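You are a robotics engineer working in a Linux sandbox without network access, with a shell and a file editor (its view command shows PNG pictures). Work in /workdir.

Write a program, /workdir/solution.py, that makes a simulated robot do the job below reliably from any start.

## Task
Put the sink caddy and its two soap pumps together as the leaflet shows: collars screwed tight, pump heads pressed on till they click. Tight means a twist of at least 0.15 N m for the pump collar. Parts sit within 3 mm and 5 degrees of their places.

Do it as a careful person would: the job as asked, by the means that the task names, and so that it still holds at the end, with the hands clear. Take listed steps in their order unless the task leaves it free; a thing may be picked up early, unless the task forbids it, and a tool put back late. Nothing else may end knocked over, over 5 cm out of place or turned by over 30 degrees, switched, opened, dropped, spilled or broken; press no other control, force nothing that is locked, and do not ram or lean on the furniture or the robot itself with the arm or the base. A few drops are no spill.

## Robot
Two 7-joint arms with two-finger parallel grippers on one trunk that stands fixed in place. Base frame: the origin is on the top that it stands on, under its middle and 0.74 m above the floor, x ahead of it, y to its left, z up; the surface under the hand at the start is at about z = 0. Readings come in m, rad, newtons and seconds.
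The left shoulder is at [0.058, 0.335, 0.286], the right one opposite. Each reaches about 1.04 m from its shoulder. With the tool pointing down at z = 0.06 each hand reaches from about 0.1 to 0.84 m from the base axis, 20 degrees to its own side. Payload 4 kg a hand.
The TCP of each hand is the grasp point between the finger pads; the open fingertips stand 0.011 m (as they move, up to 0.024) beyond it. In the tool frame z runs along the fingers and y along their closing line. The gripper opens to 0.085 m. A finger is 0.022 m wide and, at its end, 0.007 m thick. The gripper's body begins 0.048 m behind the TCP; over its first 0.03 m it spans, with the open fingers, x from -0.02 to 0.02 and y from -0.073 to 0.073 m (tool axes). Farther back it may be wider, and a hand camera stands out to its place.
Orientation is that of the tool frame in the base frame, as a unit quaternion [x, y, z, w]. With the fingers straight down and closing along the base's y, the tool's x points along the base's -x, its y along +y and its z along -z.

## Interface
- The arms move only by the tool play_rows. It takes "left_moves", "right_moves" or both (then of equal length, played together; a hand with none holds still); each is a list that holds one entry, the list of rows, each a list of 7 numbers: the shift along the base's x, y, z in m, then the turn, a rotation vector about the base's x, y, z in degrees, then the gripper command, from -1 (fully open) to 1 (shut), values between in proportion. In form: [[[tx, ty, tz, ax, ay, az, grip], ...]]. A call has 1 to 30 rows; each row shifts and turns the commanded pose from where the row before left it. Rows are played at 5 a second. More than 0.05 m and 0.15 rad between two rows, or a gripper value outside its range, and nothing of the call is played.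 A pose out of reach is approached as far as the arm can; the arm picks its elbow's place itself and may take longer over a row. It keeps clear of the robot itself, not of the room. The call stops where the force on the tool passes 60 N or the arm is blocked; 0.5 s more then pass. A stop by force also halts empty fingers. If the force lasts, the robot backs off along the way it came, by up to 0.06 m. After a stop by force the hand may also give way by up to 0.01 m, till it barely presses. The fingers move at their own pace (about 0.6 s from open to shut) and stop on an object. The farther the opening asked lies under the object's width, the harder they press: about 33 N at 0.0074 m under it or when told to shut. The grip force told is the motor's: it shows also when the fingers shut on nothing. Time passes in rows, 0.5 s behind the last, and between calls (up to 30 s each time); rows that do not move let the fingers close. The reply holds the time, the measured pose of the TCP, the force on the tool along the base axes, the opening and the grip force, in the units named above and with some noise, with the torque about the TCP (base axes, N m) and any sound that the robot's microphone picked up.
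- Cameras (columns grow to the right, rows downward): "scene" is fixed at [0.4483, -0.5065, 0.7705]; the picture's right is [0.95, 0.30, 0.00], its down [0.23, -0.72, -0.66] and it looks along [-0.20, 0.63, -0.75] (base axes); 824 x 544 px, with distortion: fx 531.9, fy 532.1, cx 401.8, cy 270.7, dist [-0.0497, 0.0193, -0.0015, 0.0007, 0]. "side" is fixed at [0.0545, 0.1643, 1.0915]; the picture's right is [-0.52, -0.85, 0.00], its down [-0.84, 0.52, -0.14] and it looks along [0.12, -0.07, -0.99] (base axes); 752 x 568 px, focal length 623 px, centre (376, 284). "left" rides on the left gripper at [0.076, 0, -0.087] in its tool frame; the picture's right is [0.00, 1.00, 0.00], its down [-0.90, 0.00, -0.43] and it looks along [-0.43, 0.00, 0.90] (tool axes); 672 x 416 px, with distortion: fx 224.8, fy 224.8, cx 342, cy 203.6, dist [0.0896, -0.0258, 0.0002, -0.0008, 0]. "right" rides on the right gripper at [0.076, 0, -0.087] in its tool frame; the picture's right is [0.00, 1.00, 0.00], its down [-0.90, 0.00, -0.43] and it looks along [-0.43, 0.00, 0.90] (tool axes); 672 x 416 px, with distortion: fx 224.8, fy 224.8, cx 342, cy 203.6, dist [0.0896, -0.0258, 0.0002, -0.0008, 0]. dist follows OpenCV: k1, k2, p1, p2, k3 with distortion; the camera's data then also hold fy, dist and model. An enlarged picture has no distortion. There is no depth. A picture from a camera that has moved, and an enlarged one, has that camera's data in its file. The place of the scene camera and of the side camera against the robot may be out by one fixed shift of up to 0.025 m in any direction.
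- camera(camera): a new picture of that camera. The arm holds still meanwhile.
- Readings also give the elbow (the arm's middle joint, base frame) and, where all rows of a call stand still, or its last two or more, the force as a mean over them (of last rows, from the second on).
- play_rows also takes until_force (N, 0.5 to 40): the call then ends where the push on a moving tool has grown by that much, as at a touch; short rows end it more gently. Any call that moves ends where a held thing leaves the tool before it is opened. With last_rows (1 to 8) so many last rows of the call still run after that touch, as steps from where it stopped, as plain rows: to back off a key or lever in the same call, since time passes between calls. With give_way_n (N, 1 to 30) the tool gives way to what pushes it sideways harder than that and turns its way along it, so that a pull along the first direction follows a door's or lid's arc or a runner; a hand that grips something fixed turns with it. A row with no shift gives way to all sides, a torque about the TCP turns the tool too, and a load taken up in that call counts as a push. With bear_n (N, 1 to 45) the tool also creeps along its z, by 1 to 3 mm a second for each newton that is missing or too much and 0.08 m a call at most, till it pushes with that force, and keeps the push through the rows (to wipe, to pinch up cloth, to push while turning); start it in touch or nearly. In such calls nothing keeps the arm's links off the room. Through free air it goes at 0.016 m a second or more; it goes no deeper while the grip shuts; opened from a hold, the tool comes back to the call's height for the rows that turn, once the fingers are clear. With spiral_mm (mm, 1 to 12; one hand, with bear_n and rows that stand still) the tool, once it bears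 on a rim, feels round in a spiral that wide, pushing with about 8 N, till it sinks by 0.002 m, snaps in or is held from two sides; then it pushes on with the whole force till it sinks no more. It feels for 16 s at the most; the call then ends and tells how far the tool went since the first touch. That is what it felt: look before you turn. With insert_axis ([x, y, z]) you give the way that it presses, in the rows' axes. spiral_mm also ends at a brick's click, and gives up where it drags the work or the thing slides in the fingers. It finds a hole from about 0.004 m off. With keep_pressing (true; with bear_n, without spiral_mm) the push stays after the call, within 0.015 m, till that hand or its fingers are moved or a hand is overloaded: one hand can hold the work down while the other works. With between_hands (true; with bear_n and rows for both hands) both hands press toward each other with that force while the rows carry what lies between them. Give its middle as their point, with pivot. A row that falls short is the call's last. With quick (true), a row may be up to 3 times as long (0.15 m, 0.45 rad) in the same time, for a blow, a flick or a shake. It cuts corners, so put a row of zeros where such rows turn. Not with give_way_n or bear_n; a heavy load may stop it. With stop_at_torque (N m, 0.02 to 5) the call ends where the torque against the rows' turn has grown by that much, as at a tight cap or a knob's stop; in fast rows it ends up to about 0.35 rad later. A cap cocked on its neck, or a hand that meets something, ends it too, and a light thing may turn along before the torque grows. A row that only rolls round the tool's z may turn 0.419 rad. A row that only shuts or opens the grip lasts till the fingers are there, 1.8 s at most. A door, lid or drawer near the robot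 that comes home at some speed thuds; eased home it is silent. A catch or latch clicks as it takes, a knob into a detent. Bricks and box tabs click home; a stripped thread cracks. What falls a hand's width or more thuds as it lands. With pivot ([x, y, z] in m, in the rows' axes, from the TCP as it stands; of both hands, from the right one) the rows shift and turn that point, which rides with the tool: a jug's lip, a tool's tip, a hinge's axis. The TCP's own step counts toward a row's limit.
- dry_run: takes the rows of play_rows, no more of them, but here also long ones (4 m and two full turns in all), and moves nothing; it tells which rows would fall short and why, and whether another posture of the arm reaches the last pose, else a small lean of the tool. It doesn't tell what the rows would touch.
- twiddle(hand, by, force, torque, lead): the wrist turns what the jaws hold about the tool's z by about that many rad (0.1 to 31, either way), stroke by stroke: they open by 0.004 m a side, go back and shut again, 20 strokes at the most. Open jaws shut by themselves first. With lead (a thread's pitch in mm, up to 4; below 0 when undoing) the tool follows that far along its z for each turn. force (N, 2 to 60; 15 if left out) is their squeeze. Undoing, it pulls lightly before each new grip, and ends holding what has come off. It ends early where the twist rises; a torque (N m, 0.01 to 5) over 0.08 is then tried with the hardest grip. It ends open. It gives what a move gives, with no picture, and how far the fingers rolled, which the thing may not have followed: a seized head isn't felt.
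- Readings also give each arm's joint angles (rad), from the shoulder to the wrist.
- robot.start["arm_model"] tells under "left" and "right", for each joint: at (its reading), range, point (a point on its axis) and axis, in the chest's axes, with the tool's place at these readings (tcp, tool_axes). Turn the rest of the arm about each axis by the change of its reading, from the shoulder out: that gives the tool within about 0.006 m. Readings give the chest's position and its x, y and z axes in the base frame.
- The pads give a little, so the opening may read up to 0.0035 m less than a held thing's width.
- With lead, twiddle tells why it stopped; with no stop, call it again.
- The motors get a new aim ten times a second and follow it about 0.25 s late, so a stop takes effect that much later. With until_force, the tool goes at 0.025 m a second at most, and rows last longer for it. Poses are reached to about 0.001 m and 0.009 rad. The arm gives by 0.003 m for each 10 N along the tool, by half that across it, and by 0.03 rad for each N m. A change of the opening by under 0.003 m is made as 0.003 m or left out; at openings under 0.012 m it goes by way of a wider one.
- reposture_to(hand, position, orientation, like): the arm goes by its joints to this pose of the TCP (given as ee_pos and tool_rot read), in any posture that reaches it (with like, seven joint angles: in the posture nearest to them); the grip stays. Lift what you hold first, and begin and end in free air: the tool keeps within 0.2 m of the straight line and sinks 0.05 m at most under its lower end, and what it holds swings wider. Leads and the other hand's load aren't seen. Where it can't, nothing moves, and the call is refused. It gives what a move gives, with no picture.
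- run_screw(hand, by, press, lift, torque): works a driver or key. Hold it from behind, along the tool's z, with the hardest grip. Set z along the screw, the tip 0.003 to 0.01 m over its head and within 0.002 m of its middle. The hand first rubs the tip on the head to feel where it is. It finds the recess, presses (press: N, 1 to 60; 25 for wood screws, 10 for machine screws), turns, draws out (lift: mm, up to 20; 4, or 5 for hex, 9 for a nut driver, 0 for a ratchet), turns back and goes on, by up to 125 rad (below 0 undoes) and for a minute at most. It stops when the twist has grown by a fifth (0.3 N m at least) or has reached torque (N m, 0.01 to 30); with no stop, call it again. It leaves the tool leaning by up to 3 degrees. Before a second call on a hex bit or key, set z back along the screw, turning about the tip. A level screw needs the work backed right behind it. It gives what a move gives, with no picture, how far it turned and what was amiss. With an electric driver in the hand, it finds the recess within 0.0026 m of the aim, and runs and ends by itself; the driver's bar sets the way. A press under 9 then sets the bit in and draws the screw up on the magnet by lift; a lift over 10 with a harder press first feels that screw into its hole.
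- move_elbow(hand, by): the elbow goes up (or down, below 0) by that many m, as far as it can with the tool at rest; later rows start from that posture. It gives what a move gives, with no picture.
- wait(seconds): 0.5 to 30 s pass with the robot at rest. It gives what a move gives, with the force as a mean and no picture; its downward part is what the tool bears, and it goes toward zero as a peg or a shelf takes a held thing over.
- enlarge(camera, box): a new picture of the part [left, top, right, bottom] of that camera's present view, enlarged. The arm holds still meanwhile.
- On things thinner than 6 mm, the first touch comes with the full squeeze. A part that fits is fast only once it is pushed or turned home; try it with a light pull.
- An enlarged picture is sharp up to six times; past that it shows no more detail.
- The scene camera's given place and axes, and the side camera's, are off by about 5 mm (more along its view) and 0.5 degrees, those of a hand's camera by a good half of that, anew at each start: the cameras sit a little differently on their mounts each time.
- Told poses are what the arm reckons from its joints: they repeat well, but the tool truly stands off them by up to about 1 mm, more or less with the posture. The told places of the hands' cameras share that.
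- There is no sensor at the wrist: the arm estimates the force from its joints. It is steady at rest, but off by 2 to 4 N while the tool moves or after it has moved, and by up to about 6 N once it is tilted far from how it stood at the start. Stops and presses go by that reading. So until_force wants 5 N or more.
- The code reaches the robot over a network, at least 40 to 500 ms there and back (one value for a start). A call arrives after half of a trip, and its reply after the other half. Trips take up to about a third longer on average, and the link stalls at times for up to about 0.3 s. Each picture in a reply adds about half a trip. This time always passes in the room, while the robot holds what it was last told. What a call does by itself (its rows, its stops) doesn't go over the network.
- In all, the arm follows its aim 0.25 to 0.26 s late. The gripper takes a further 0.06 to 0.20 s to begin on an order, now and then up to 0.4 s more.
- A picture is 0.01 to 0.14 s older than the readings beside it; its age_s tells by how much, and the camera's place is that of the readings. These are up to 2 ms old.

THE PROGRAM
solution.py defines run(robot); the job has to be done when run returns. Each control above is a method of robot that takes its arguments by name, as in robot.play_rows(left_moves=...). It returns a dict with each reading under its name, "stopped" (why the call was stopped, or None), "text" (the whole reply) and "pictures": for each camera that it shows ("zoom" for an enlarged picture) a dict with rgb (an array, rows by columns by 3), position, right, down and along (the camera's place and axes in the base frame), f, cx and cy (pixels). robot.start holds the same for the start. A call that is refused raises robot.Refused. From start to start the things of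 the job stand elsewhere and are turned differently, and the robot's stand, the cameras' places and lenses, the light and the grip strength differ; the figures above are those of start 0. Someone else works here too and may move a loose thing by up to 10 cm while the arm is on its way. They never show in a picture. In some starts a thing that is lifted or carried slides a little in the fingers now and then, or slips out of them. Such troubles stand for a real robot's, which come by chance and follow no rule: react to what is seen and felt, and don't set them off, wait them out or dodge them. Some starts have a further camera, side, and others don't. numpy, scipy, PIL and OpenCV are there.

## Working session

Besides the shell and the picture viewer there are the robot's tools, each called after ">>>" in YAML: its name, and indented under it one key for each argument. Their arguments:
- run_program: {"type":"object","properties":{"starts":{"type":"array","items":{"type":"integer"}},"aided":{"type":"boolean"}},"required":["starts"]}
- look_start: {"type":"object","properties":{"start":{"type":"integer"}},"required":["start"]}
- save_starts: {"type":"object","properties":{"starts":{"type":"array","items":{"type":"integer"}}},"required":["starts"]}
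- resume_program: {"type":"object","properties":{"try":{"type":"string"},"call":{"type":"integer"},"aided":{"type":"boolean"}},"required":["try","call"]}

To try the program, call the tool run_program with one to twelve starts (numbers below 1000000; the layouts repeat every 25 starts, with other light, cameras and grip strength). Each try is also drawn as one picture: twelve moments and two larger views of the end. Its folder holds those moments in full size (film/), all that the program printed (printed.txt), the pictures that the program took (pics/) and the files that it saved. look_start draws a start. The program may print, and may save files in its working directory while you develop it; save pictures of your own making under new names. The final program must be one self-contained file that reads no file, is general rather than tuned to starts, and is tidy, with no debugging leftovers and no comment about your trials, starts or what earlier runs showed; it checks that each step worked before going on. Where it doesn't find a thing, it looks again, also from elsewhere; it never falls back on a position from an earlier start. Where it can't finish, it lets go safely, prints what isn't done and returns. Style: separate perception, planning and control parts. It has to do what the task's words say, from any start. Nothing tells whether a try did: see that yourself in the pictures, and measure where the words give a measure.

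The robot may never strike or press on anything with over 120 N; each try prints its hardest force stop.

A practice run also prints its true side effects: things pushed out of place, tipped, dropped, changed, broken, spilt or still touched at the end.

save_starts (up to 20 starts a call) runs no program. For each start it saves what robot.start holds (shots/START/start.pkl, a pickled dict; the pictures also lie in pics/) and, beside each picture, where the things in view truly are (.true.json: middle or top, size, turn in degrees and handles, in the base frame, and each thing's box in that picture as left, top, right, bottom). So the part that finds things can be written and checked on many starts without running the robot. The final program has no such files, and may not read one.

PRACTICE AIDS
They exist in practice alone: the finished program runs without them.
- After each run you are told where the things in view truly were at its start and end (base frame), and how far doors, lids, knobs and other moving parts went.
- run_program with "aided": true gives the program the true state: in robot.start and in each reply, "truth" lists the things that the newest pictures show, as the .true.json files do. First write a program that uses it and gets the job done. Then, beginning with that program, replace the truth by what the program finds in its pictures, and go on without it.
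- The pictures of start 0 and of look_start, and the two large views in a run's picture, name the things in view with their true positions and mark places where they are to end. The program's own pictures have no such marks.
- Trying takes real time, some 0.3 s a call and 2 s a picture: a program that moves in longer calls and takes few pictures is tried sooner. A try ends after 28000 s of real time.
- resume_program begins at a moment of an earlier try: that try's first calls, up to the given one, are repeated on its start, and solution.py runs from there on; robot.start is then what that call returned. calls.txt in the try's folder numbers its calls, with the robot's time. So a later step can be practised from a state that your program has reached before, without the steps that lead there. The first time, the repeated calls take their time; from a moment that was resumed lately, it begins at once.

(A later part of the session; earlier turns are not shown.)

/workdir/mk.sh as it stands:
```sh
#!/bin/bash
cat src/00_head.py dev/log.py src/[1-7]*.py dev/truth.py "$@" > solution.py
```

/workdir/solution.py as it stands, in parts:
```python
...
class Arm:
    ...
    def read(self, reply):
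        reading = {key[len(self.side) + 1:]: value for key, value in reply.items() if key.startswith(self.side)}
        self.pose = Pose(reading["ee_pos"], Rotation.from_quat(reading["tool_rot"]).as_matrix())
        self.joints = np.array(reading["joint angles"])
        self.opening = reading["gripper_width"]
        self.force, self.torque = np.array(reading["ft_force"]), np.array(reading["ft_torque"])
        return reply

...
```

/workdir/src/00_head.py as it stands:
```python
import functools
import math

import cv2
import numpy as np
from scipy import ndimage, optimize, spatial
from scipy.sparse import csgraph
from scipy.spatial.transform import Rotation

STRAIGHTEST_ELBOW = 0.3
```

```bash
cd /workdir && cat src/60_planning.py src/65_views.py src/70_control.py
```

```text
# ======================================================================================
# Planning
# ======================================================================================

TRAVEL_HEIGHT = 0.135
TRAVEL_GAP = 0.02
FINGER_PLAY = 0.014
RELEASE_PLAY = 0.008
PITCHES = np.radians([0, -15, 15, -30, 30, -45, 45, -60, 60, -75, 75, -90, 90, -105, 105, -120, 120, -135, 135])


class Trouble(Exception):
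    """A step did not go as planned."""


class Grasp:
    """A way to hold a part: the tool's pose in the part's frame."""

    def __init__(self, shape, hold, pitch, side):
        self.shape, self.hold, self.pitch, self.side = shape, hold, pitch, side
        axes = tool_axes(side, pitch)
        height = hold + 0.008 * abs(math.cos(pitch)) + 0.011 * abs(math.sin(pitch))
        self.tool = Pose(UP * height - axes[:, 2] * (fingertip(shape.width) - 0.008), axes)

    @property
    def family(self):
        """Grasps of one family cannot be told apart once the part is in the hand."""
        period = 2 * math.pi / self.shape.repeats if self.shape.repeats else None
        return self.hold, self.pitch, round(wrap(self.side, period), 2) if period else 0


@functools.cache
def grasps_of(shape):
    if shape is HEAD:
        sides = np.radians([0, 30, 150, 180, 210, 330])
    else:
        sides = shape.turns()
    return [Grasp(shape, hold, pitch, side) for hold in shape.holds for pitch in PITCHES for side in sides]


class Dock:
    """Where one hand takes or leaves a part: the tool's pose there and the way out, ending in free air."""

    def __init__(self, arm, grasp, way, cost):
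        self.arm, self.grasp, self.way, self.cost = arm, grasp, way, cost

    @property
    def hover(self):
        return self.way[-1]


class Planner:
    """Finds grasps, places and paths that keep clear of everything known."""

    def __init__(self, world, arms):
        self.world, self.arms = world, arms
        self.random = np.random.default_rng(0)
        self.refused = []

    # ---- clearance ----

    @staticmethod
    def body(arm, q, opening, load=None):
        """Centres, radii and least gaps of the balls that cover hand, load and links at these joint angles."""
        p, R, joints, _ = arm.kinematics.forward(q)
        balls = hand_balls(opening)
        if load is not None:
            balls = np.r_[balls, np.c_[load, np.zeros(len(load)), np.full(len(load), 0.001)]]
        links = [joints[:, 1] + s * (joints[:, 3] - joints[:, 1]) for s in (0.45, 0.6, 0.75, 0.9)]
        links += [joints[:, 3] + s * (joints[:, 5] - joints[:, 3]) for s in np.linspace(0, 1, 7)]
        centres = np.concatenate([p[:, None] + balls[:, :3] @ R.transpose(0, 2, 1), np.stack(links, 1)], 1)
        return (centres, np.r_[balls[:, 3], np.full(len(links), LINK_RADIUS + 0.008)],
                np.r_[balls[:, 4], np.full(len(links), 0.012)])

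    def other(self, arm):
        return self.arms[1 - self.arms.index(arm)]

    def gaps(self, arm, q, opening, load=None, ignore=(), other_arm=False):
        """Each ball's room to spare toward the obstacles, and its height over the table."""
        centres, radii, least = self.body(arm, q, opening, load)
        distance = self.world.distance(centres, ignore)
        if other_arm:
            other = self.other(arm)
            balls, sizes, _ = self.body(other, other.joints[None], other.opening, other.load)
            big = sizes > 0.01
            apart = spatial.distance.cdist(centres.reshape(-1, 3), balls[0, big]) - sizes[big] - 0.02
            distance = np.minimum(distance, apart.min(1).reshape(distance.shape))
        return distance - radii - least, centres[..., 2] - radii - least

    def strain(self, arm, poses, opening, load=None, ignore=(), other_arm=False):
        """How awkward each pose is for this arm; infinite where it cannot be taken."""
        p, R = np.array([pose.p for pose in poses]), np.array([pose.R for pose in poses])
        cost = np.full(len(poses), np.inf)
        q, room = arm.kinematics.inverse(p, R)
        for side, pose in self.refused:
            if side == arm.side:
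                alike = (np.linalg.norm(p - pose.p, axis=1) < 0.04) & (np.sum(R * pose.R, (1, 2)) > 2.9)
                room[alike] = -1
        reached = np.flatnonzero(room > 0.04)
        for rows in np.array_split(reached, 1 + len(reached) // 400) if len(reached) else ():
            gap, height = self.gaps(arm, q[rows], opening, load, ignore, other_arm)
            near = np.exp(-np.maximum(gap, 0) / 0.006)
            crowding = 0.03 * near.sum(1) + 0.4 * near[:, :FINGERTIP_BALLS].max(1) + 2 * near[:, FINGERTIP_BALLS:].max(1)
            posture = 2 * np.exp(-room[rows] / 0.1) + 0.6 * np.exp(-(q[rows, 1] / 0.15) ** 2)
            cost[rows] = np.where((gap.min(1) > 0) & (height.min(1) > -0.002), crowding + posture, np.inf)
        return cost

    # ---- taking and leaving parts ----

    def docks(self, arm, part, pose, play, grasps=None, ignore=(), depth=0.01, mouth=0.0):
        """The ways in which this arm can reach the part at `pose` and draw it out, cheapest first.

        The part slides `depth` straight up out of its seat; `mouth` is the height that it must clear.
        """
        shape = part.shape
        found = [(grasp, pose @ grasp.tool) for grasp in grasps or grasps_of(shape)]
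        found = [(g, tool) for g, tool in found if abs(tool.R[2, 1]) < 0.2 and tool.R[2, 2] < 0.05]
        if not found:
            return []
        opening = min(shape.width + play, WIDEST_OPENING)
        costs = self.strain(arm, [tool for _, tool in found], opening, ignore=(part, *ignore))
        bottom = pose.apply(shape.corners)[:, 2].min()
        rise = max(TRAVEL_HEIGHT, mouth + 0.03) - bottom
        docks = []
        for slant in (0, 1):
            ways = []
            for (grasp, tool), cost in zip(found, costs):
                if np.isfinite(cost) and (not slant or 0.3 < -tool.R[2, 2] < 0.98):
                    out = tool.R[:, 2] / tool.R[2, 2] if slant else UP
                    free = tool.raised(depth)
                    ways.append(Dock(arm, grasp, [tool, free, free.shifted(out * (rise - depth))], cost + slant))
            for share in (1, 0.6, 0.3, 0.1) if ways else ():
                more = self.strain(arm, [d.way[1].toward(d.way[2], share) for d in ways], opening, ignore=(part,))
                for dock, cost in zip(ways, more):
                    dock.cost += cost / 4
                ways = [dock for dock in ways if np.isfinite(dock.cost)]
                if not ways:
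                    break
            for dock in ways:
                tilt = math.acos(min(1, -dock.way[0].R[2, 2]))
                dock.cost += 1.2 * tilt + 0.3 * shape.holds.index(dock.grasp.hold)
            docks += [dock for dock in ways if not slant or self.carries_clear(dock, part)]
        return sorted(docks, key=lambda dock: dock.cost)

    def carries_clear(self, dock, part):
        corners = dock.grasp.tool.inverse().apply(part.shape.corners)
        swept = np.array([dock.way[1].toward(dock.way[2], s).apply(corners) for s in np.linspace(0, 1, 8)])
        return self.world.distance(swept, (part,)).min() > 0.003

    @staticmethod
    def best_pair(picks, puts):
        """The cheapest pick and put that share the hand and the hold, or None."""
        cheapest = {}
        for put in reversed(puts):
            cheapest[put.arm.side, put.grasp.family] = put
        pairs = [(pick, cheapest[key]) for pick in picks if (key := (pick.arm.side, pick.grasp.family)) in cheapest]
        return min(pairs, key=lambda pair: pair[0].cost + pair[1].cost, default=None)

    # ---- paths ----

    def glide(self, arm, a, b):
        """Joint angles at short steps from a to b."""
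        return np.linspace(a, b, 3 + int(np.abs(b - a) @ [50, 50, 20, 35, 15, 15, 8]))

    def way_points(self, arm, start, goal):
        """Poses worth passing through between two poses."""
        poses = [pose.raised(h) for pose in (start, goal) for h in (0.04, 0.08, 0.14, 0.22)]
        poses += [pose.shifted(-pose.R[:, 2] * back) for pose in (start, goal) for back in (0.05, 0.12)]
        shoulder = arm.kinematics.shoulder
        bearings = [math.atan2(*(pose.p - shoulder)[1::-1]) for pose in (start, goal)]
        for _ in range(70):
            bearing = self.random.uniform(min(bearings) - 0.5, max(bearings) + 0.5)
            p = shoulder * [1, 1, 0] + heading(bearing) * self.random.uniform(0.22, 0.58)
            poses.append(Pose(p + UP * self.random.uniform(0.2, 0.5), tool_axes(bearing + self.random.uniform(-2.6, 2.6))))
        return poses

    def route(self, arm, goal, other_arm=True):
        """Joint angles of the corners of a free path to the goal, or None."""
        ends, room = arm.kinematics.inverse(np.array([arm.aim.p, goal.p]), np.array([arm.aim.R, goal.R]))
        if room[1] <= 0:
            return None

        def margins(q):
            gap, height = self.gaps(arm, q, arm.opening, arm.load, other_arm=other_arm)
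            return gap.min(1), height.min(1)

        at_ends = margins(ends)
        least_gap = min(TRAVEL_GAP, at_ends[0].min() - 0.003)
        least_height = min(TRAVEL_HEIGHT, at_ends[1].min()) - 0.012

        def free(q):
            gap, height = margins(q)
            return (gap > least_gap) & (height > least_height)

        if free(self.glide(arm, *ends)).all():
            return list(ends)
        poses = self.way_points(arm, arm.aim, goal)
        q, room = arm.kinematics.inverse(np.array([w.p for w in poses]), np.array([w.R for w in poses]))
        q = q[room > 0.06]
        nodes = np.r_[ends, q[free(q)]]
        lengths = spatial.distance.cdist(*[nodes * [0.4, 0.5, 0, 0.35, 0.2, 0.2, 0.06]] * 2) + 0.02
        lengths[0, 1] = lengths[1, 0] = 0
        checked = set()
        while len(checked) < 150:
            _, before = csgraph.dijkstra(lengths, indices=0, return_predecessors=True)
            path = [1]
            while path[0] > 0:
                path.insert(0, before[path[0]])
            if path[0] < 0:
                return None
            for i, j in zip(path, path[1:]):
                if (i, j) not in checked:
                    checked.add((i, j))
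                    if not free(self.glide(arm, nodes[i], nodes[j])).all():
                        lengths[i, j] = lengths[j, i] = 0
                        break
            else:
                return list(nodes[path])
        return None

    def parking(self, arm):
        """Poses, best first, where an idle arm stands aside on its own side."""
        shoulder = arm.kinematics.shoulder
        outward = math.copysign(math.pi / 2, shoulder[1])
        options = [(bearing, reach, height) for bearing in np.radians([0, -20, 20, -40, 40, -60, 60])
                   for reach in (0.3, 0.22) for height in (0.33, 0.42)]
        poses = [Pose(shoulder * [1, 1, 0] + heading(outward + b) * r + UP * h, tool_axes(outward + b))
                 for b, r, h in options]
        cost = self.strain(arm, poses, WIDEST_OPENING) * 3 + [abs(b) + h - r for b, r, h in options]
        return [poses[i] for i in np.argsort(cost) if np.isfinite(cost[i])]


class Survey:
    """Chooses where to look next, until the table within reach has been seen from several sides."""

    HEIGHT = 0.34

    def __init__(self, world, planner, eyes):
        self.world, self.planner = world, planner
        ground = world.room.ground[::3, ::3].reshape(-1, 3)
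        reach = np.min([np.linalg.norm((ground - s)[:, :2], axis=1) for s in world.shoulders], 0)
        self.spots = ground[(reach < 0.78) & (world.robot_distance(ground + UP * 0.02) > 0.01)]
        self.looks = np.zeros(len(self.spots))
        self.options = []
        for arm in planner.arms:
            lens, camera = eyes.lenses[arm.side]
            for bearing in np.radians(np.arange(-160, 161, 20)):
                for reach, side in [(r, s) for r in (0.28, 0.4, 0.52) for s in (-1.8, -0.9, 0, 0.9, 1.8)]:
                    p = arm.kinematics.shoulder * [1, 1, 0] + heading(bearing) * reach + UP * self.HEIGHT
                    pose = Pose(p, tool_axes(bearing + side))
                    pixels = eyes.where(arm, self.spots, pose)
                    self.options.append((arm, pose, self.shown(lens, pixels, pose @ camera)))

    def shown(self, lens, pixels, camera):
        """Which spots a picture shows above the fingers, steeply enough and past the robot's own body."""
        toward = camera.p - self.spots
        shown = lens.inside(pixels, 12) & (pixels[:, 1] < lens.size[1] * 0.56) & (unit(toward)[:, 2] > 0.66)
        rays = self.spots[shown, None] + toward[shown, None] * np.linspace(0.08, 0.8, 8)[:, None]
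        shown[shown] = self.world.robot_distance(rays).min(1) > 0.01
        return shown

    def note(self, picture):
        pixels = picture.project(self.spots)
        self.looks += self.shown(picture, pixels, picture.camera) & ~picture.lookup(picture.hidden, pixels)

    def best_views(self, wanted=2):
        """Views worth taking, best first."""
        room = self.world.room
        near_table = room.at(grown(room.table, 3), self.spots)
        unknown = room.at(room.votes.sum(0) == 0, self.spots) & (self.spots @ room.wall[0] < room.wall[1])
        worth = near_table * (self.looks < wanted) * 0.3 ** self.looks + 0.1 * unknown * ~near_table
        over_table = ndimage.distance_transform_edt(~room.hull, room.CELL)
        rated = []
        for index, (arm, pose, shown) in enumerate(self.options):
            gain = worth[shown].sum()
            if gain > 5 and room.at(over_table, pose.p) < (0.02 if pose.p @ room.wall[0] > 0.1 else 0.15):
                rated.append((gain * (1 - 0.3 * np.linalg.norm(pose.p - arm.aim.p)), index))
        for _, index in sorted(rated, reverse=True):
            arm, pose, _ = self.options[index]
            if self.planner.strain(arm, [pose], WIDEST_OPENING, other_arm=True)[0] < 1.0:
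                self.options[index] = (arm, pose, np.zeros(len(self.spots), bool))
                yield arm, pose


# ======================================================================================
# Control
# ======================================================================================

class OutOfReach(Trouble):
    """The arm did not get to where it was sent."""


class Slipped(Trouble):
    """The held part left the fingers."""


class Arm:
    """Drives one arm and keeps track of its commanded pose and of what it holds."""

    def __init__(self, robot, side):
        self.robot, self.side = robot, side
        self.kinematics = Kinematics(robot.start, side)
        self.held = self.in_hand = None
        self.squeeze = -1.0
        self.read(robot.start)
        self.aim = self.pose

    def read(self, reply):
        reading = {key[len(self.side) + 1:]: value for key, value in reply.items() if key.startswith(self.side)}
        self.pose = Pose(reading["ee_pos"], Rotation.from_quat(reading["tool_rot"]).as_matrix())
        self.joints = np.array(reading["joint angles"])
        self.opening = reading["gripper_width"]
        self.force, self.torque = np.array(reading["ft_force"]), np.array(reading["ft_torque"])
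        return reply

    @property
    def load(self):
        """The corners of the held part in the tool frame."""
        return None if self.held is None else self.in_hand.apply(self.held.shape.corners)

    def rows_through(self, poses, step):
        rows, last = [], self.aim
        for pose in poses:
            shift, spin = last.step_to(pose)
            count = max(1, math.ceil(max(np.linalg.norm(shift) / step, np.linalg.norm(spin) / min(0.14, 8 * step))))
            rows += [[*(shift / count).tolist(), *np.degrees(spin / count).tolist(), self.squeeze]] * count
            last = pose
        return rows

    def play(self, rows, **options):
        """Plays rows and returns why they were stopped, if they were."""
        for first in range(0, len(rows), 30):
            reply = self.read(self.robot.play_rows(**{self.side + "_moves": [rows[first:first + 30]]}, **options))
            played = np.array(rows[first:first + 30])
            for row in played:
                self.aim = Pose(self.aim.p + row[:3], Rotation.from_rotvec(row[3:6], True).as_matrix() @ self.aim.R)
            shift, spin = self.pose.step_to(self.aim)
            astray = np.linalg.norm(shift) > 0.005 or np.linalg.norm(spin) > 0.04
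            if reply["stopped"] or astray or "bear_n" in options:
                self.aim = self.pose
            if self.held and self.opening < self.held.shape.width - 0.005:
                raise Slipped(f"the {self.held.shape.name} slipped out of the {self.side} hand")
            if reply["stopped"]:
                return reply["stopped"]
            if astray and "bear_n" not in options:
                raise OutOfReach(f"the {self.side} arm fell short of its aim")
        return None

    def move(self, *poses, step=0.03):
        """Straight moves through free air."""
        stopped = self.play(self.rows_through(poses, step))
        if stopped:
            raise OutOfReach(f"the {self.side} arm was stopped: {stopped}")

    def follow(self, corners, goal):
        """Follows a path that is straight in the joints between its corners."""
        poses = []
        for a, b in zip(corners, corners[1:]):
            q = np.linspace(a, b, 60)
            p, R, _, _ = self.kinematics.forward(q)
            spin = Rotation.from_matrix(R[1:] @ R[:-1].transpose(0, 2, 1)).magnitude()
            effort = np.r_[0, np.cumsum(np.maximum(np.linalg.norm(np.diff(p, axis=0), axis=1) / 0.04, spin / 0.13))]
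            shares = np.interp(np.linspace(0, effort[-1], math.ceil(effort[-1]) + 2)[1:], effort, np.linspace(0, 1, 60))
            p, R, _, _ = self.kinematics.forward(a + shares[:, None] * (b - a))
            poses += [Pose(*pose) for pose in zip(p, R)]
        self.move(*poses[:-1], goal, step=0.048)

    def feel(self, goal, force=6.0, step=0.005):
        """Moves until the tool touches something; tells whether it did."""
        return self.play(self.rows_through([goal], step), until_force=force) is not None

    def press(self, force, rows=4, **options):
        """Bears straight down with this force."""
        return self.play([[0, 0, 0, 0, 0, 0, self.squeeze]] * rows, bear_n=force, **options)

    def set_opening(self, width):
        self.squeeze = float(np.clip(1 - 2 * width / WIDEST_OPENING, -1, 1))
        self.play([[0, 0, 0, 0, 0, 0, self.squeeze]])

    def straighten_elbow(self):
        """Brings the elbow back over the arm, as the planner takes it to stand."""
        wanted, room = self.kinematics.solve(self.aim)
        if room > 0 and np.abs(self.joints - wanted).max() > 0.35:
            before = self.joints
            self.read(self.robot.move_elbow(hand=self.side, by=0.2))
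            log("elbow", self.side, before, self.joints, wanted.round(2))
            if np.abs(self.joints - wanted).max() > 0.6:
                self.reposture(self.aim, wanted)
            self.aim = self.pose

    def reposture(self, goal, joints):
        try:
            self.read(self.robot.reposture_to(hand=self.side, position=goal.p.tolist(), like=joints.tolist(),
                                              orientation=Rotation.from_matrix(goal.R).as_quat().tolist()))
            log("reposture", self.side, self.joints, joints.round(2))
        except self.robot.Refused as refusal:
            log("reposture refused", refusal)
        self.aim = self.pose
```

```bash
cd /workdir && cat dev/log.py dev/truth.py dev/job1.py dev/collect.py
```

```text
import time as _time
_T0 = _time.time()
np.set_printoptions(precision=4, suppress=True, linewidth=200)
def log(*a):
    with open("log.txt", "a") as f:
        print("%5.0f %4.0f" % (_time.time() - _T0, _time.process_time()), *a, file=f)

NAMES = {"sink caddy": CADDY, "amber soap bottle": AMBER_BOTTLE, "green soap bottle": GREEN_BOTTLE, "pump barrel": BARREL,
         "pump spring": SPRING, "pump plunger": PLUNGER, "pump collar": COLLAR, "pump head": HEAD, "brush cup": CUP, "pot brush": BRUSH}
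def truth_pose(t):
    shape = NAMES[t["name"]]; yaw = math.radians(t["yaw"]); p = np.array([*t["centre"][:2], t["foot_top_z"][0]])
    if shape is HEAD:
        yaw -= math.pi / 2; p = p - heading(yaw) * 0.0135
    return upright(p, yaw)
class TruthRoom:
    def __init__(s, boxes, wall): s.boxes, s.wall = boxes, wall
    def distance(s, p):
        d = [s.wall[1] - p @ heading(s.wall[0])]
        for pose, half in s.boxes:
            q = (p - pose.p) @ pose.R
            d.append(np.maximum(Block([-half[0], -half[1], 0], [half[0], half[1], half[2]]).distance(q), 0))
        return np.minimum.reduce(d)

import json, glob, os, pickle, re
class Job:
    def __init__(s, robot):
        s.robot = robot
        k = int(re.search(r"start(\d+)", os.getcwd()).group(1)) % 25
        log(list(robot.start), robot.start["t"])
        if robot.start["t"] > 0:
            st = pickle.load(open(f"/workdir/shots/{k}/start.pkl", "rb")); real = robot.start
            class R: start = st
            s.arms = [Arm(R, side) for side in ("left", "right")]
            for a in s.arms: a.robot = robot; a.read(real); a.aim = a.pose; a.squeeze = 1 - 2 * a.opening / 0.085
        else:
            s.arms = [Arm(robot, side) for side in ("left", "right")]
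        th = {}
        for f in glob.glob(f"/workdir/shots/{k}/pics/*.true.json"):
            for t in json.load(open(f))["things"]: th[t["name"], tuple(t["centre"])] = t
        boxes = [(upright([*t["centre"][:2], 0], math.radians(t["yaw"] + 90)), (0.097, 0.21, 0.265)) for t in th.values() if t["name"] == "leaflet"]
        if k == 0: boxes = [(upright([0.58, 0.45, 0], 0), (0.097, 0.43, 0.265))]
        s.world = World([a.kinematics.shoulder for a in s.arms], TruthRoom(boxes, (0 if k not in (3, 5) else -0.9, 0.72)))
        s.world.parts = [Part(NAMES[t["name"]], truth_pose(t)) for _, t in sorted(th.items()) if t["name"] in NAMES]
        b = np.mean([p.pose.p for p in s.world.of_shape(BARREL)], 0); g = np.mean([p.pose.p for p in s.world.of_shape(PLUNGER)], 0)
        s.world.parts.append(Part(STAND, upright((b + g) / 2 * [1, 1, 0], math.atan2(*(b - g)[1::-1]))))
        s.planner = Planner(s.world, s.arms); s.active = None
        s.caddy = s.world.of_shape(CADDY)[0]
        s.scene = robot.camera(camera="scene")["pictures"]["scene"]
    def spy(s, P, half=0.05):
        c = s.scene; q = np.array([c["right"], c["down"], c["along"]]) @ (np.array(P) - c["position"]); u, v = c["cx"] + c["f"] * q[0] / q[2], c["cy"] + c["f"] * q[1] / q[2]; h = half / q[2] * c["f"]
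        try: r = s.robot.enlarge(camera="scene", box=[int(u - h * 1.5), int(v - h), int(u + h * 1.5), int(v + h)])
        except s.robot.Refused: return
        s.tell(r, P)
    def tell(s, r, P):
        log("  truth", [(t["name"][-7:], t["centre"], t["foot_top_z"], t["yaw"], t["tilt"]) for t in r.get("truth", []) if np.hypot(*(t["centre"][:2] - P[:2])) < 0.03])
    def look(s, arm, part):
        r = s.robot.camera(camera=arm.side)
        ts = [t for t in r["truth"] if NAMES.get(t["name"]) is part.shape]
        if not ts: log("not in view", part.shape.name); return
        t = min(ts, key=lambda t: np.linalg.norm(truth_pose(t).p - part.pose.p)); new = truth_pose(t)
        moved = np.linalg.norm(new.p - part.pose.p)
        if moved > 0.12: log("not in view (far)", part.shape.name); return
        if moved > 0.003: log("MOVED", part.shape.name, part.pose.p, t)
        if not part.shape.repeats: new = upright(new.p, part.pose.yaw)
        part.pose = new
        if moved > 0.01: raise Trouble("moved")
    def use(s, arm):
        other = s.planner.other(arm)
        if s.active is not arm:
            for pose in s.planner.parking(other):
                try: s.travel(other, pose); break
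                except OutOfReach as e: log("park", e)
            s.active = arm
    def travel(s, arm, goal):
        arm.straighten_elbow()
        route = s.planner.route(arm, goal)
        if route is None:
            s.planner.refused.append((arm.side, goal)); raise OutOfReach("no route")
        try: arm.follow(route, goal)
        except OutOfReach:
            log("short", arm.pose.p, goal.p, arm.joints); s.planner.refused.append((arm.side, goal)); raise
        log("travel", arm.side, len(route), goal.p, "dq", np.abs(arm.joints - route[-1]).max().round(2))
    def docks(s, part, pose, play, **k):
        return sorted([d for a in s.arms for d in s.planner.docks(a, part, pose, play, **k)], key=lambda d: d.cost)
    def take(s, part, dock):
        arm = dock.arm; s.use(arm)
        arm.set_opening(part.shape.width + FINGER_PLAY)
        s.travel(arm, dock.hover)
        old = part.pose; s.look(arm, part)
        way = [part.pose @ old.inverse() @ w for w in dock.way]
        arm.move(way[1].raised(0.02) if dock.way[1].p[0] == dock.way[2].p[0] else way[1], step=0.025)
        if arm.feel(way[0], 8, 0.008): log("touched on descent", arm.pose.p, way[0].p, arm.force); arm.move(way[0])
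        arm.set_opening(0)
        log("grip", part.shape.name, arm.opening, arm.force)
        if abs(arm.opening - part.shape.width) > 0.004:
            arm.set_opening(part.shape.width + FINGER_PLAY); arm.move(way[1], way[2]); raise Trouble("missed")
        arm.held, arm.in_hand, part.pose = part, dock.grasp.tool.inverse(), None
        arm.move(way[1], step=0.012); arm.move(way[2])
    def put(s, dock, mouth, entry):
        arm = dock.arm; part = arm.held
        arm.in_hand = dock.grasp.tool.inverse()
        s.travel(arm, dock.hover)
        r = s.robot.camera(camera=arm.side); s.tell(r, dock.way[0].p); log("  expected", (arm.pose @ arm.in_hand).p)
        goal = dock.way[0]
        arm.move(goal.raised(entry + 0.008), step=0.02)
        hit = arm.feel(goal.raised(-0.002))
        log("feel", hit, "short by", (arm.pose.p - goal.p), arm.force)
        return hit
    def release(s, dock):
        arm = dock.arm; part = arm.held
        part.pose, arm.held = arm.pose @ arm.in_hand, None
        arm.set_opening(part.shape.width + RELEASE_PLAY)
        arm.move(arm.aim.raised(0.02), step=0.01); arm.move(dock.hover)
        s.tell(s.robot.camera(camera=arm.side), part.pose.p); s.spy(part.middle)
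    def fetch(s, part, seat, mouth, ignore=(), depth=0.01):
        for attempt in range(4):
            picks = s.docks(part, part.pose, FINGER_PLAY, depth={BARREL: 0.065, PLUNGER: 0.02}.get(part.shape, 0.01))
            puts = s.docks(part, seat, RELEASE_PLAY, depth=mouth - seat.p[2] + 0.01, mouth=mouth, ignore=ignore)
            pair = s.planner.best_pair(picks, puts)
            log("plan", part.shape.name, len(picks), len(puts), pair and [(d.arm.side, round(d.grasp.pitch, 2), round(d.grasp.side, 2), round(d.cost, 2)) for d in pair])
            if not pair: raise Trouble("no plan")
            try: s.take(part, pair[0]); return pair[1]
            except Slipped: raise
            except Trouble as e: log("retry", e)
        raise Trouble("gave up")
    def seat(s, k, z, yaw=0):
        return s.caddy.pose @ upright([k * 0.077, 0, z], yaw)
    def nearest(s, shape):
        return min((p for p in s.world.of_shape(shape) if not p.fitted), key=lambda p: -p.pose.p[0])
    def step(s, shape, k, z, mouth, yaw=0, spiral=True):
        part = s.nearest(shape); seat = s.seat(k, z, yaw)
        dock = s.fetch(part, seat, mouth)
        hit = s.put(dock, mouth, mouth - z)
        arm = dock.arm
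        if hit and spiral and arm.pose.p[2] - dock.way[0].p[2] > max(0.004, mouth - z - 0.005):
            s.spy(seat.p + UP * (mouth - z))
            log("spiral", arm.press(8, rows=2, spiral_mm=3), arm.pose.p - dock.way[0].p, arm.force)
        return part, dock
    def resync(s):
        th = {}
        for cam in ("side", "scene"):
            for t in s.robot.camera(camera=cam)["truth"]: th[t["name"], tuple(t["centre"])] = t
        old = [p for p in s.world.parts if p.shape is STAND]
        s.world.parts = [Part(NAMES[t["name"]], truth_pose(t)) for _, t in sorted(th.items()) if t["name"] in NAMES] + old
        s.caddy = s.world.of_shape(CADDY)[0]
        for p in s.world.parts: p.fitted = CADDY.distance(s.caddy.pose.inverse().apply(p.pose.p) * [1, 1, 0]) <= 0
    def at(s, shape, P):
        return min(s.world.of_shape(shape), key=lambda p: np.linalg.norm((p.pose.p - P)[:2]) if p.pose else 9)
    def raw(s, arm, name, **k):
        r = arm.read(getattr(s.robot, name)(**k)); arm.aim = arm.pose
        log(name, k, "->", r["stopped"], "|", [l for l in r["text"].split("\n") if not l.startswith(("left", "right", "chest", "truth"))][:8], arm.pose.p, round(arm.pose.yaw, 2), arm.joints[6], arm.opening, arm.force, arm.torque)
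        return r

import json, glob, os, pickle, re
class Recorder:
    """wraps robot: stores every picture with readings and truth"""
    def __init__(s, robot): s._r = robot; s.n = 0; s.tag = "start"; s.truth = []; s.start = robot.start; s.Refused = robot.Refused; s.last = robot.start; os.makedirs("rec", exist_ok=True); s.save(robot.start, "start")
    def save(s, r, cam):
        d = {k: v for k, v in r.items() if k not in ("text",)}; d["tag"] = s.tag; d["cam"] = cam
        d["pictures"] = {c: {**p, "rgb": cv2.imencode(".png", p["rgb"], [cv2.IMWRITE_PNG_COMPRESSION, 1])[1]} for c, p in r["pictures"].items()}
        pickle.dump(d, open("rec/%03d.pkl" % s.n, "wb")); s.n += 1
    def __getattr__(s, name):
        f = getattr(s._r, name)
        def g(**k):
            r = f(**k)
            if r.get("truth"): s.truth = r["truth"]
            if "heard" in r["text"]: log("HEARD", [l for l in r["text"].split("\n") if "heard" in l])
            if r.get("pictures"): s.save({**{a: b for a, b in s.last.items() if a.startswith(("left", "right"))}, **r}, k.get("camera"))
            if "left_ee_pos" in r: s.last = r
            return r
        return g
class Job:
    def __init__(s, robot):
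        s.robot = robot = Recorder(robot)
        s.k = int(re.search(r"start(\d+)", os.getcwd()).group(1)) % 25
        s.arms = [Arm(robot, side) for side in ("left", "right")]
        s.world = World([a.kinematics.shoulder for a in s.arms], Room())
        s.planner = Planner(s.world, s.arms); s.eyes = Eyes(robot, s.arms, s.world); s.active = None
    def survey(s):
        sv = Survey(s.world, s.planner, s.eyes); seen = {}
        for pic, _ in s.world.room.views: sv.note(pic)
        for n in range(16):
            for arm, pose in sv.best_views():
                try: s.travel(arm, pose); break
                except OutOfReach as e: log("view", e)
            else: break
            s.robot.tag = "survey"; pic = s.eyes.wide(arm); s.world.room.add(pic, s.eyes.palettes[arm.side]); sv.note(pic)
            for t in list(s.robot.truth):
                key = (t["name"], round(t["centre"][0] * 30), round(t["centre"][1] * 30)); uv = pic.project(np.array(t["centre"]))
                if t["name"] != "leaflet" and seen.get(key, 0) < 1 and pic.inside(uv, 15) and not pic.lookup(pic.hidden, uv) and np.linalg.norm(t["centre"] - pic.camera.p) < 0.62:
                    seen[key] = seen.get(key, 0) + 1; s.robot.tag = "zoom " + t["name"]
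                    s.eyes.close(arm, np.array(t["centre"]) + np.random.uniform(-0.015, 0.015, 3), max(0.055, max(t["size"]) / 2 + 0.02))
        th = {}
        for f in glob.glob(f"/workdir/shots/{s.k}/pics/*.true.json"):
            for t in json.load(open(f))["things"]: th[t["name"], tuple(t["centre"])] = t
        s.world.parts = [Part(NAMES[t["name"]], truth_pose(t)) for _, t in sorted(th.items()) if t["name"] in NAMES]
        b = np.mean([p.pose.p for p in s.world.of_shape(BARREL)], 0); g = np.mean([p.pose.p for p in s.world.of_shape(PLUNGER)], 0)
        s.world.parts.append(Part(STAND, upright((b + g) / 2 * [1, 1, 0], math.atan2(*(b - g)[1::-1]))))
        s.world.room.carve([(p.pose.apply(sol.corners())[:, None] + 0.004 * BALL).reshape(-1, 3) for p in s.world.parts for sol in p.shape.solids])
        r = s.world.room; im = np.dstack([r.table * 60, r.bare * 90, np.clip(r.heights * 700 + 60 * (r.heights > 0), 0, 255)]).astype(np.uint8)
        cv2.imwrite("room.png", im[::-1, ::-1]); log("surveyed", n, "wall", r.wall)
    def use(s, arm):
        other = s.planner.other(arm)
        if s.active is not arm:
            for pose in s.planner.parking(other):
                try: s.travel(other, pose); break
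                except OutOfReach as e: log("park", e)
            s.active = arm
    def travel(s, arm, goal):
        arm.straighten_elbow()
        route = s.planner.route(arm, goal)
        if route is None:
            s.planner.refused.append((arm.side, goal)); raise OutOfReach("no route")
        try: arm.follow(route, goal)
        except OutOfReach as e:
            log("SHORT", e, arm.pose.p, goal.p, arm.joints, route[-1]); s.planner.refused.append((arm.side, goal)); raise
        log("travel", arm.side, len(route), goal.p, "dq", np.abs(arm.joints - route[-1]).max().round(2))
    def docks(s, part, pose, play, **k):
        return sorted([d for a in s.arms for d in s.planner.docks(a, part, pose, play, **k)], key=lambda d: d.cost)
    def true(s, part, P):
        ts = [t for t in s.robot.truth if NAMES.get(t["name"]) is part.shape]
        return min(ts, key=lambda t: np.linalg.norm(t["centre"] - P)) if ts else None
    def look(s, arm, part, tag):
        s.robot.tag = tag + " " + part.shape.name; s.eyes.close(arm, part.pose.apply(part.shape.corners[::3]), 0.012)
        t = s.true(part, part.middle)
        if t is None or np.linalg.norm(truth_pose(t).p - part.pose.p) > 0.035: s.robot.tag = "wide"; s.eyes.wide(arm); t = s.true(part, part.middle)
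        if t is None: log("not in view", part.shape.name); return
        new = truth_pose(t); moved = np.linalg.norm(new.p - part.pose.p)
        if moved > 0.13: log("not in view (far)", part.shape.name); return
        if moved > 0.003: log("MOVED", tag, part.shape.name, part.pose.p, t)
        part.pose = new if part.shape.repeats else upright(new.p, part.pose.yaw)
        if moved > 0.01: raise Trouble("moved")
    def in_hand(s, arm, tag):
        part = arm.held; pose = arm.pose @ arm.in_hand
        s.robot.tag = tag + " " + part.shape.name; s.eyes.close(arm, pose.apply(part.shape.corners[::3]), 0.012)
        t = s.true(part, pose.apply(part.shape.middle))
        if t is None: s.robot.tag = "wide"; s.eyes.wide(arm); t = s.true(part, pose.apply(part.shape.middle))
        if t: d = (truth_pose(t).p - pose.p) @ arm.pose.R; log("SLID" if np.abs(d).max() > 0.0025 or t["tilt"] > 3 else "held", tag, part.shape.name, d, "tilt", t["tilt"])
    def exercise(s, part):
        dock = (s.docks(part, part.pose, FINGER_PLAY, depth={BARREL: 0.065, PLUNGER: 0.02}.get(part.shape, 0.01)) or [None])[0]
        if not dock: log("NO DOCK", part.shape.name, part.pose.p); return
        log("plan", part.shape.name, part.pose.p, dock.arm.side, round(dock.grasp.pitch, 2), round(dock.cost, 2))
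        arm = dock.arm; s.use(arm); arm.set_opening(part.shape.width + FINGER_PLAY); s.travel(arm, dock.hover)
        old = part.pose; s.look(arm, part, "hover")
        way = [part.pose @ old.inverse() @ w for w in dock.way]
        top = part.pose.p[2] + part.shape.height
        near = way[1].toward(way[2], np.clip((top + 0.045 - way[1].p[2]) / (way[2].p[2] - way[1].p[2]), 0, 1))
        arm.move(near); s.look(arm, part, "near")
        if arm.feel(way[1], 8, 0.008) or arm.feel(way[0], 8, 0.008): log("TOUCH on descent", arm.pose.p, way[0].p, arm.force); arm.move(way[0])
        arm.set_opening(0)
        log("grip", part.shape.name, arm.opening, arm.force)
        if abs(arm.opening - part.shape.width) > 0.004:
            s.robot.tag = "wide"; s.eyes.wide(arm); log("MISSED", s.true(part, part.middle)); arm.set_opening(part.shape.width + FINGER_PLAY); arm.move(way[1], way[2]); return
        home = part.pose
        arm.held, arm.in_hand, part.pose = part, dock.grasp.tool.inverse(), None
        try:
            arm.move(way[1], step=0.012); arm.move(way[2]); s.in_hand(arm, "lifted")
            ds = s.planner.docks(arm, part, s.world.of_shape(CADDY)[0].pose @ upright([0, 0, 0.13]), RELEASE_PLAY, mouth=0.15, grasps=[g for g in grasps_of(part.shape) if g.family == dock.grasp.family])
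            if ds:
                s.travel(arm, ds[0].hover); s.in_hand(arm, "carried"); s.travel(arm, way[2])
            s.in_hand(arm, "back"); arm.move(way[1]); arm.feel(way[0].raised(-0.002), 6)
            if arm.pose.p[2] > way[0].p[2] + 0.004: log("put back short", arm.pose.p - way[0].p); arm.feel(way[0].raised(-0.002), 12)
            part.pose, arm.held = home, None
            arm.set_opening(part.shape.width + RELEASE_PLAY); arm.move(way[1], way[2])
        except Slipped as e:
            log("SLIPPED", e, arm.pose.p); arm.held = None; s.robot.wait(seconds=3); s.robot.tag = "fallen " + part.shape.name
            arm.set_opening(0.085); s.eyes.wide(arm); t = s.true(part, arm.pose.p); log("FELL", t)
            if not t or np.hypot(*(t["centre"] - arm.pose.p)[:2]) > 0.3: s.robot.camera(camera="scene"); t = s.true(part, arm.pose.p); log("FELL scene", t)
            if t:
                part.pose = truth_pose(t); s.eyes.close(arm, np.array(t["centre"]), 0.07)
def run(robot):
    j = Job(robot)
    arm = j.arms[0]
    for arm in j.arms:
        for w in (0.085, 0.04, 0.0):
            arm.set_opening(w); j.robot.tag = "fingers"
            tip = fingertip(arm.opening)
            for y in ((-1, 1) if w > 0.06 else (0,)):
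                j.eyes.close(arm, arm.pose.apply([[0.011, (y or k) * (arm.opening / 2 + 0.004), tip - b] for b in (0, 0.0375) for k in (-1, 1)]), 0.012)
    j.survey()
    for shape in (AMBER_BOTTLE, GREEN_BOTTLE, BARREL, SPRING, PLUNGER, COLLAR, HEAD, CUP, BRUSH):
        for part in j.world.of_shape(shape):
            for attempt in range(3):
                try: j.exercise(part); break
                except Trouble as e:
                    log("TROUBLE", repr(e))
                    if any(a.held for a in j.arms): return
```

```bash
cd /workdir && ./mk.sh dev/collect.py && python3 -c "import ast;ast.parse(open('solution.py').read())" && ls runs && df -h . | tail -1 && free -m
```

```text
001_start0
003_start0
004_start0
005_start25
006_start0
007_start0
008_start0
009_start100
009_start50
009_start75
010_start25
010_start50
010_start75
011_start75
012_start75
013_start75
014_start75
/dev/vda        252G  1.6G   80G   2% /
               total        used        free      shared  buff/cache   available
Mem:            3984         218        3861          13          55        3766
Swap:              0           0           0
```

>>> run_program:
  starts: [0,26]
  aided: true

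```text
start 0: the program ran to its end; ended at 708 s after 381 calls; force stops 0; side effects: none; picture: runs/015_start0/film.png
truly, at the start (base frame, m): sink caddy middle [0.3, 0.078, 0.018], turned -168.0 degrees; amber soap bottle middle [0.216, 0.221, 0.052], turned -105.0 degrees; pump barrel middle [0.224, -0.188, 0.072], turned 153.0 degrees; pump spring middle [0.14, 0.229, 0.013], turned -145.0 degrees; pump plunger middle [0.143, -0.147, 0.041], turned 153.0 degrees; green soap bottle middle [0.311, -0.231, 0.052], turned -24.0 degrees; pump barrel middle [0.184, -0.168, 0.072], turned 153.0 degrees; pump spring middle [0.415, -0.238, 0.013], turned 7.0 degrees; pump plunger middle [0.108, -0.129, 0.041], turned 153.0 degrees; brush cup middle [0.207, 0.382, 0.024], turned 62.0 degrees; pot brush middle [0.374, 0.276, 0.041], turned 76.0 degrees; pump collar middle [0.296, 0.287, 0.015], turned 55.0 degrees; pump head middle [0.368, 0.349, 0.012], turned -153.0 degrees; pump collar middle [0.098, 0.074, 0.015], turned -171.0 degrees; pump head middle [0.492, -0.011, 0.012], turned -60.0 degrees; thumb nut middle [0.385, 0.608, 0.008], turned 180.0 degrees
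truly, at the end (base frame, m): sink caddy middle [0.3, 0.078, 0.018], turned -168.0 degrees; amber soap bottle middle [0.216, 0.221, 0.052], turned -105.0 degrees; pump barrel middle [0.225, -0.187, 0.072], turned 153.0 degrees; pump spring middle [0.14, 0.228, 0.013], turned -145.0 degrees; pump plunger middle [0.144, -0.147, 0.041], turned 147.0 degrees; green soap bottle middle [0.266, -0.12, 0.026], turned -85.0 degrees; pump barrel middle [0.185, -0.168, 0.072], turned 153.0 degrees; pump spring middle [0.432, -0.24, 0.006], turned 86.0 degrees; pump plunger middle [0.202, -0.017, 0.005], turned -175.0 degrees; brush cup middle [0.207, 0.383, 0.024], turned 63.0 degrees; pot brush middle [0.374, 0.276, 0.041], turned 76.0 degrees; pump collar middle [0.297, 0.288, 0.015], turned 56.0 degrees; pump head middle [0.369, 0.349, 0.012], turned -156.0 degrees; pump collar middle [0.097, 0.074, 0.015], turned -170.0 degrees; pump head middle [0.492, -0.012, 0.012], turned -57.0 degrees; leaflet middle [0.601, 0.266, 0.133], turned -86.0 degrees

start 26: the program ran to its end; ended at 635 s after 365 calls; force stops 0; side effects: none; picture: runs/015_start26/film.png
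truly, at the start (base frame, m): sink caddy middle [0.315, -0.424, 0.018], turned 178.0 degrees; amber soap bottle middle [0.377, -0.204, 0.052], turned 5.0 degrees; pump barrel middle [0.29, -0.597, 0.072], turned 149.0 degrees; pump spring middle [0.224, -0.11, 0.013], turned 17.0 degrees; pump plunger middle [0.213, -0.551, 0.041], turned 149.0 degrees; green soap bottle middle [0.155, -0.843, 0.052], turned 154.0 degrees; pump barrel middle [0.252, -0.575, 0.072], turned 149.0 degrees; pump spring middle [0.433, -0.598, 0.013], turned 100.0 degrees; pump plunger middle [0.179, -0.53, 0.041], turned 149.0 degrees; brush cup middle [0.023, -0.223, 0.024], turned 119.0 degrees; pot brush middle [0.148, -0.251, 0.041], turned 95.0 degrees; pump collar middle [0.306, -0.239, 0.015], turned -88.0 degrees; pump head middle [0.499, -0.453, 0.012], turned 133.0 degrees; pump collar middle [0.294, -0.681, 0.015], turned 76.0 degrees; pump head middle [0.206, -0.759, 0.012], turned -19.0 degrees; leaflet middle [0.551, -0.083, 0.133], turned -86.0 degrees
truly, at the end (base frame, m): sink caddy middle [0.315, -0.424, 0.018], turned 178.0 degrees; amber soap bottle middle [0.377, -0.204, 0.052], turned 5.0 degrees; pump barrel middle [0.29, -0.597, 0.072], turned 149.0 degrees; pump spring middle [0.224, -0.11, 0.013], turned 17.0 degrees; pump plunger middle [0.214, -0.55, 0.041], turned 149.0 degrees; green soap bottle middle [0.154, -0.843, 0.052], turned 154.0 degrees; pump barrel middle [0.252, -0.575, 0.072], turned 149.0 degrees; pump spring middle [0.434, -0.599, 0.013], turned 100.0 degrees; pump plunger middle [0.179, -0.531, 0.041], turned 149.0 degrees; brush cup middle [0.023, -0.222, 0.024], turned 119.0 degrees; pot brush middle [0.148, -0.251, 0.041], turned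 95.0 degrees; pump collar middle [0.306, -0.239, 0.015], turned -88.0 degrees; pump head middle [0.499, -0.452, 0.012], turned 133.0 degrees; pump collar middle [0.295, -0.681, 0.015], turned 75.0 degrees; pump head middle [0.206, -0.76, 0.012], turned -20.0 degrees; drip stand middle [0.234, -0.563, 0.038], turned -121.0 degrees
```

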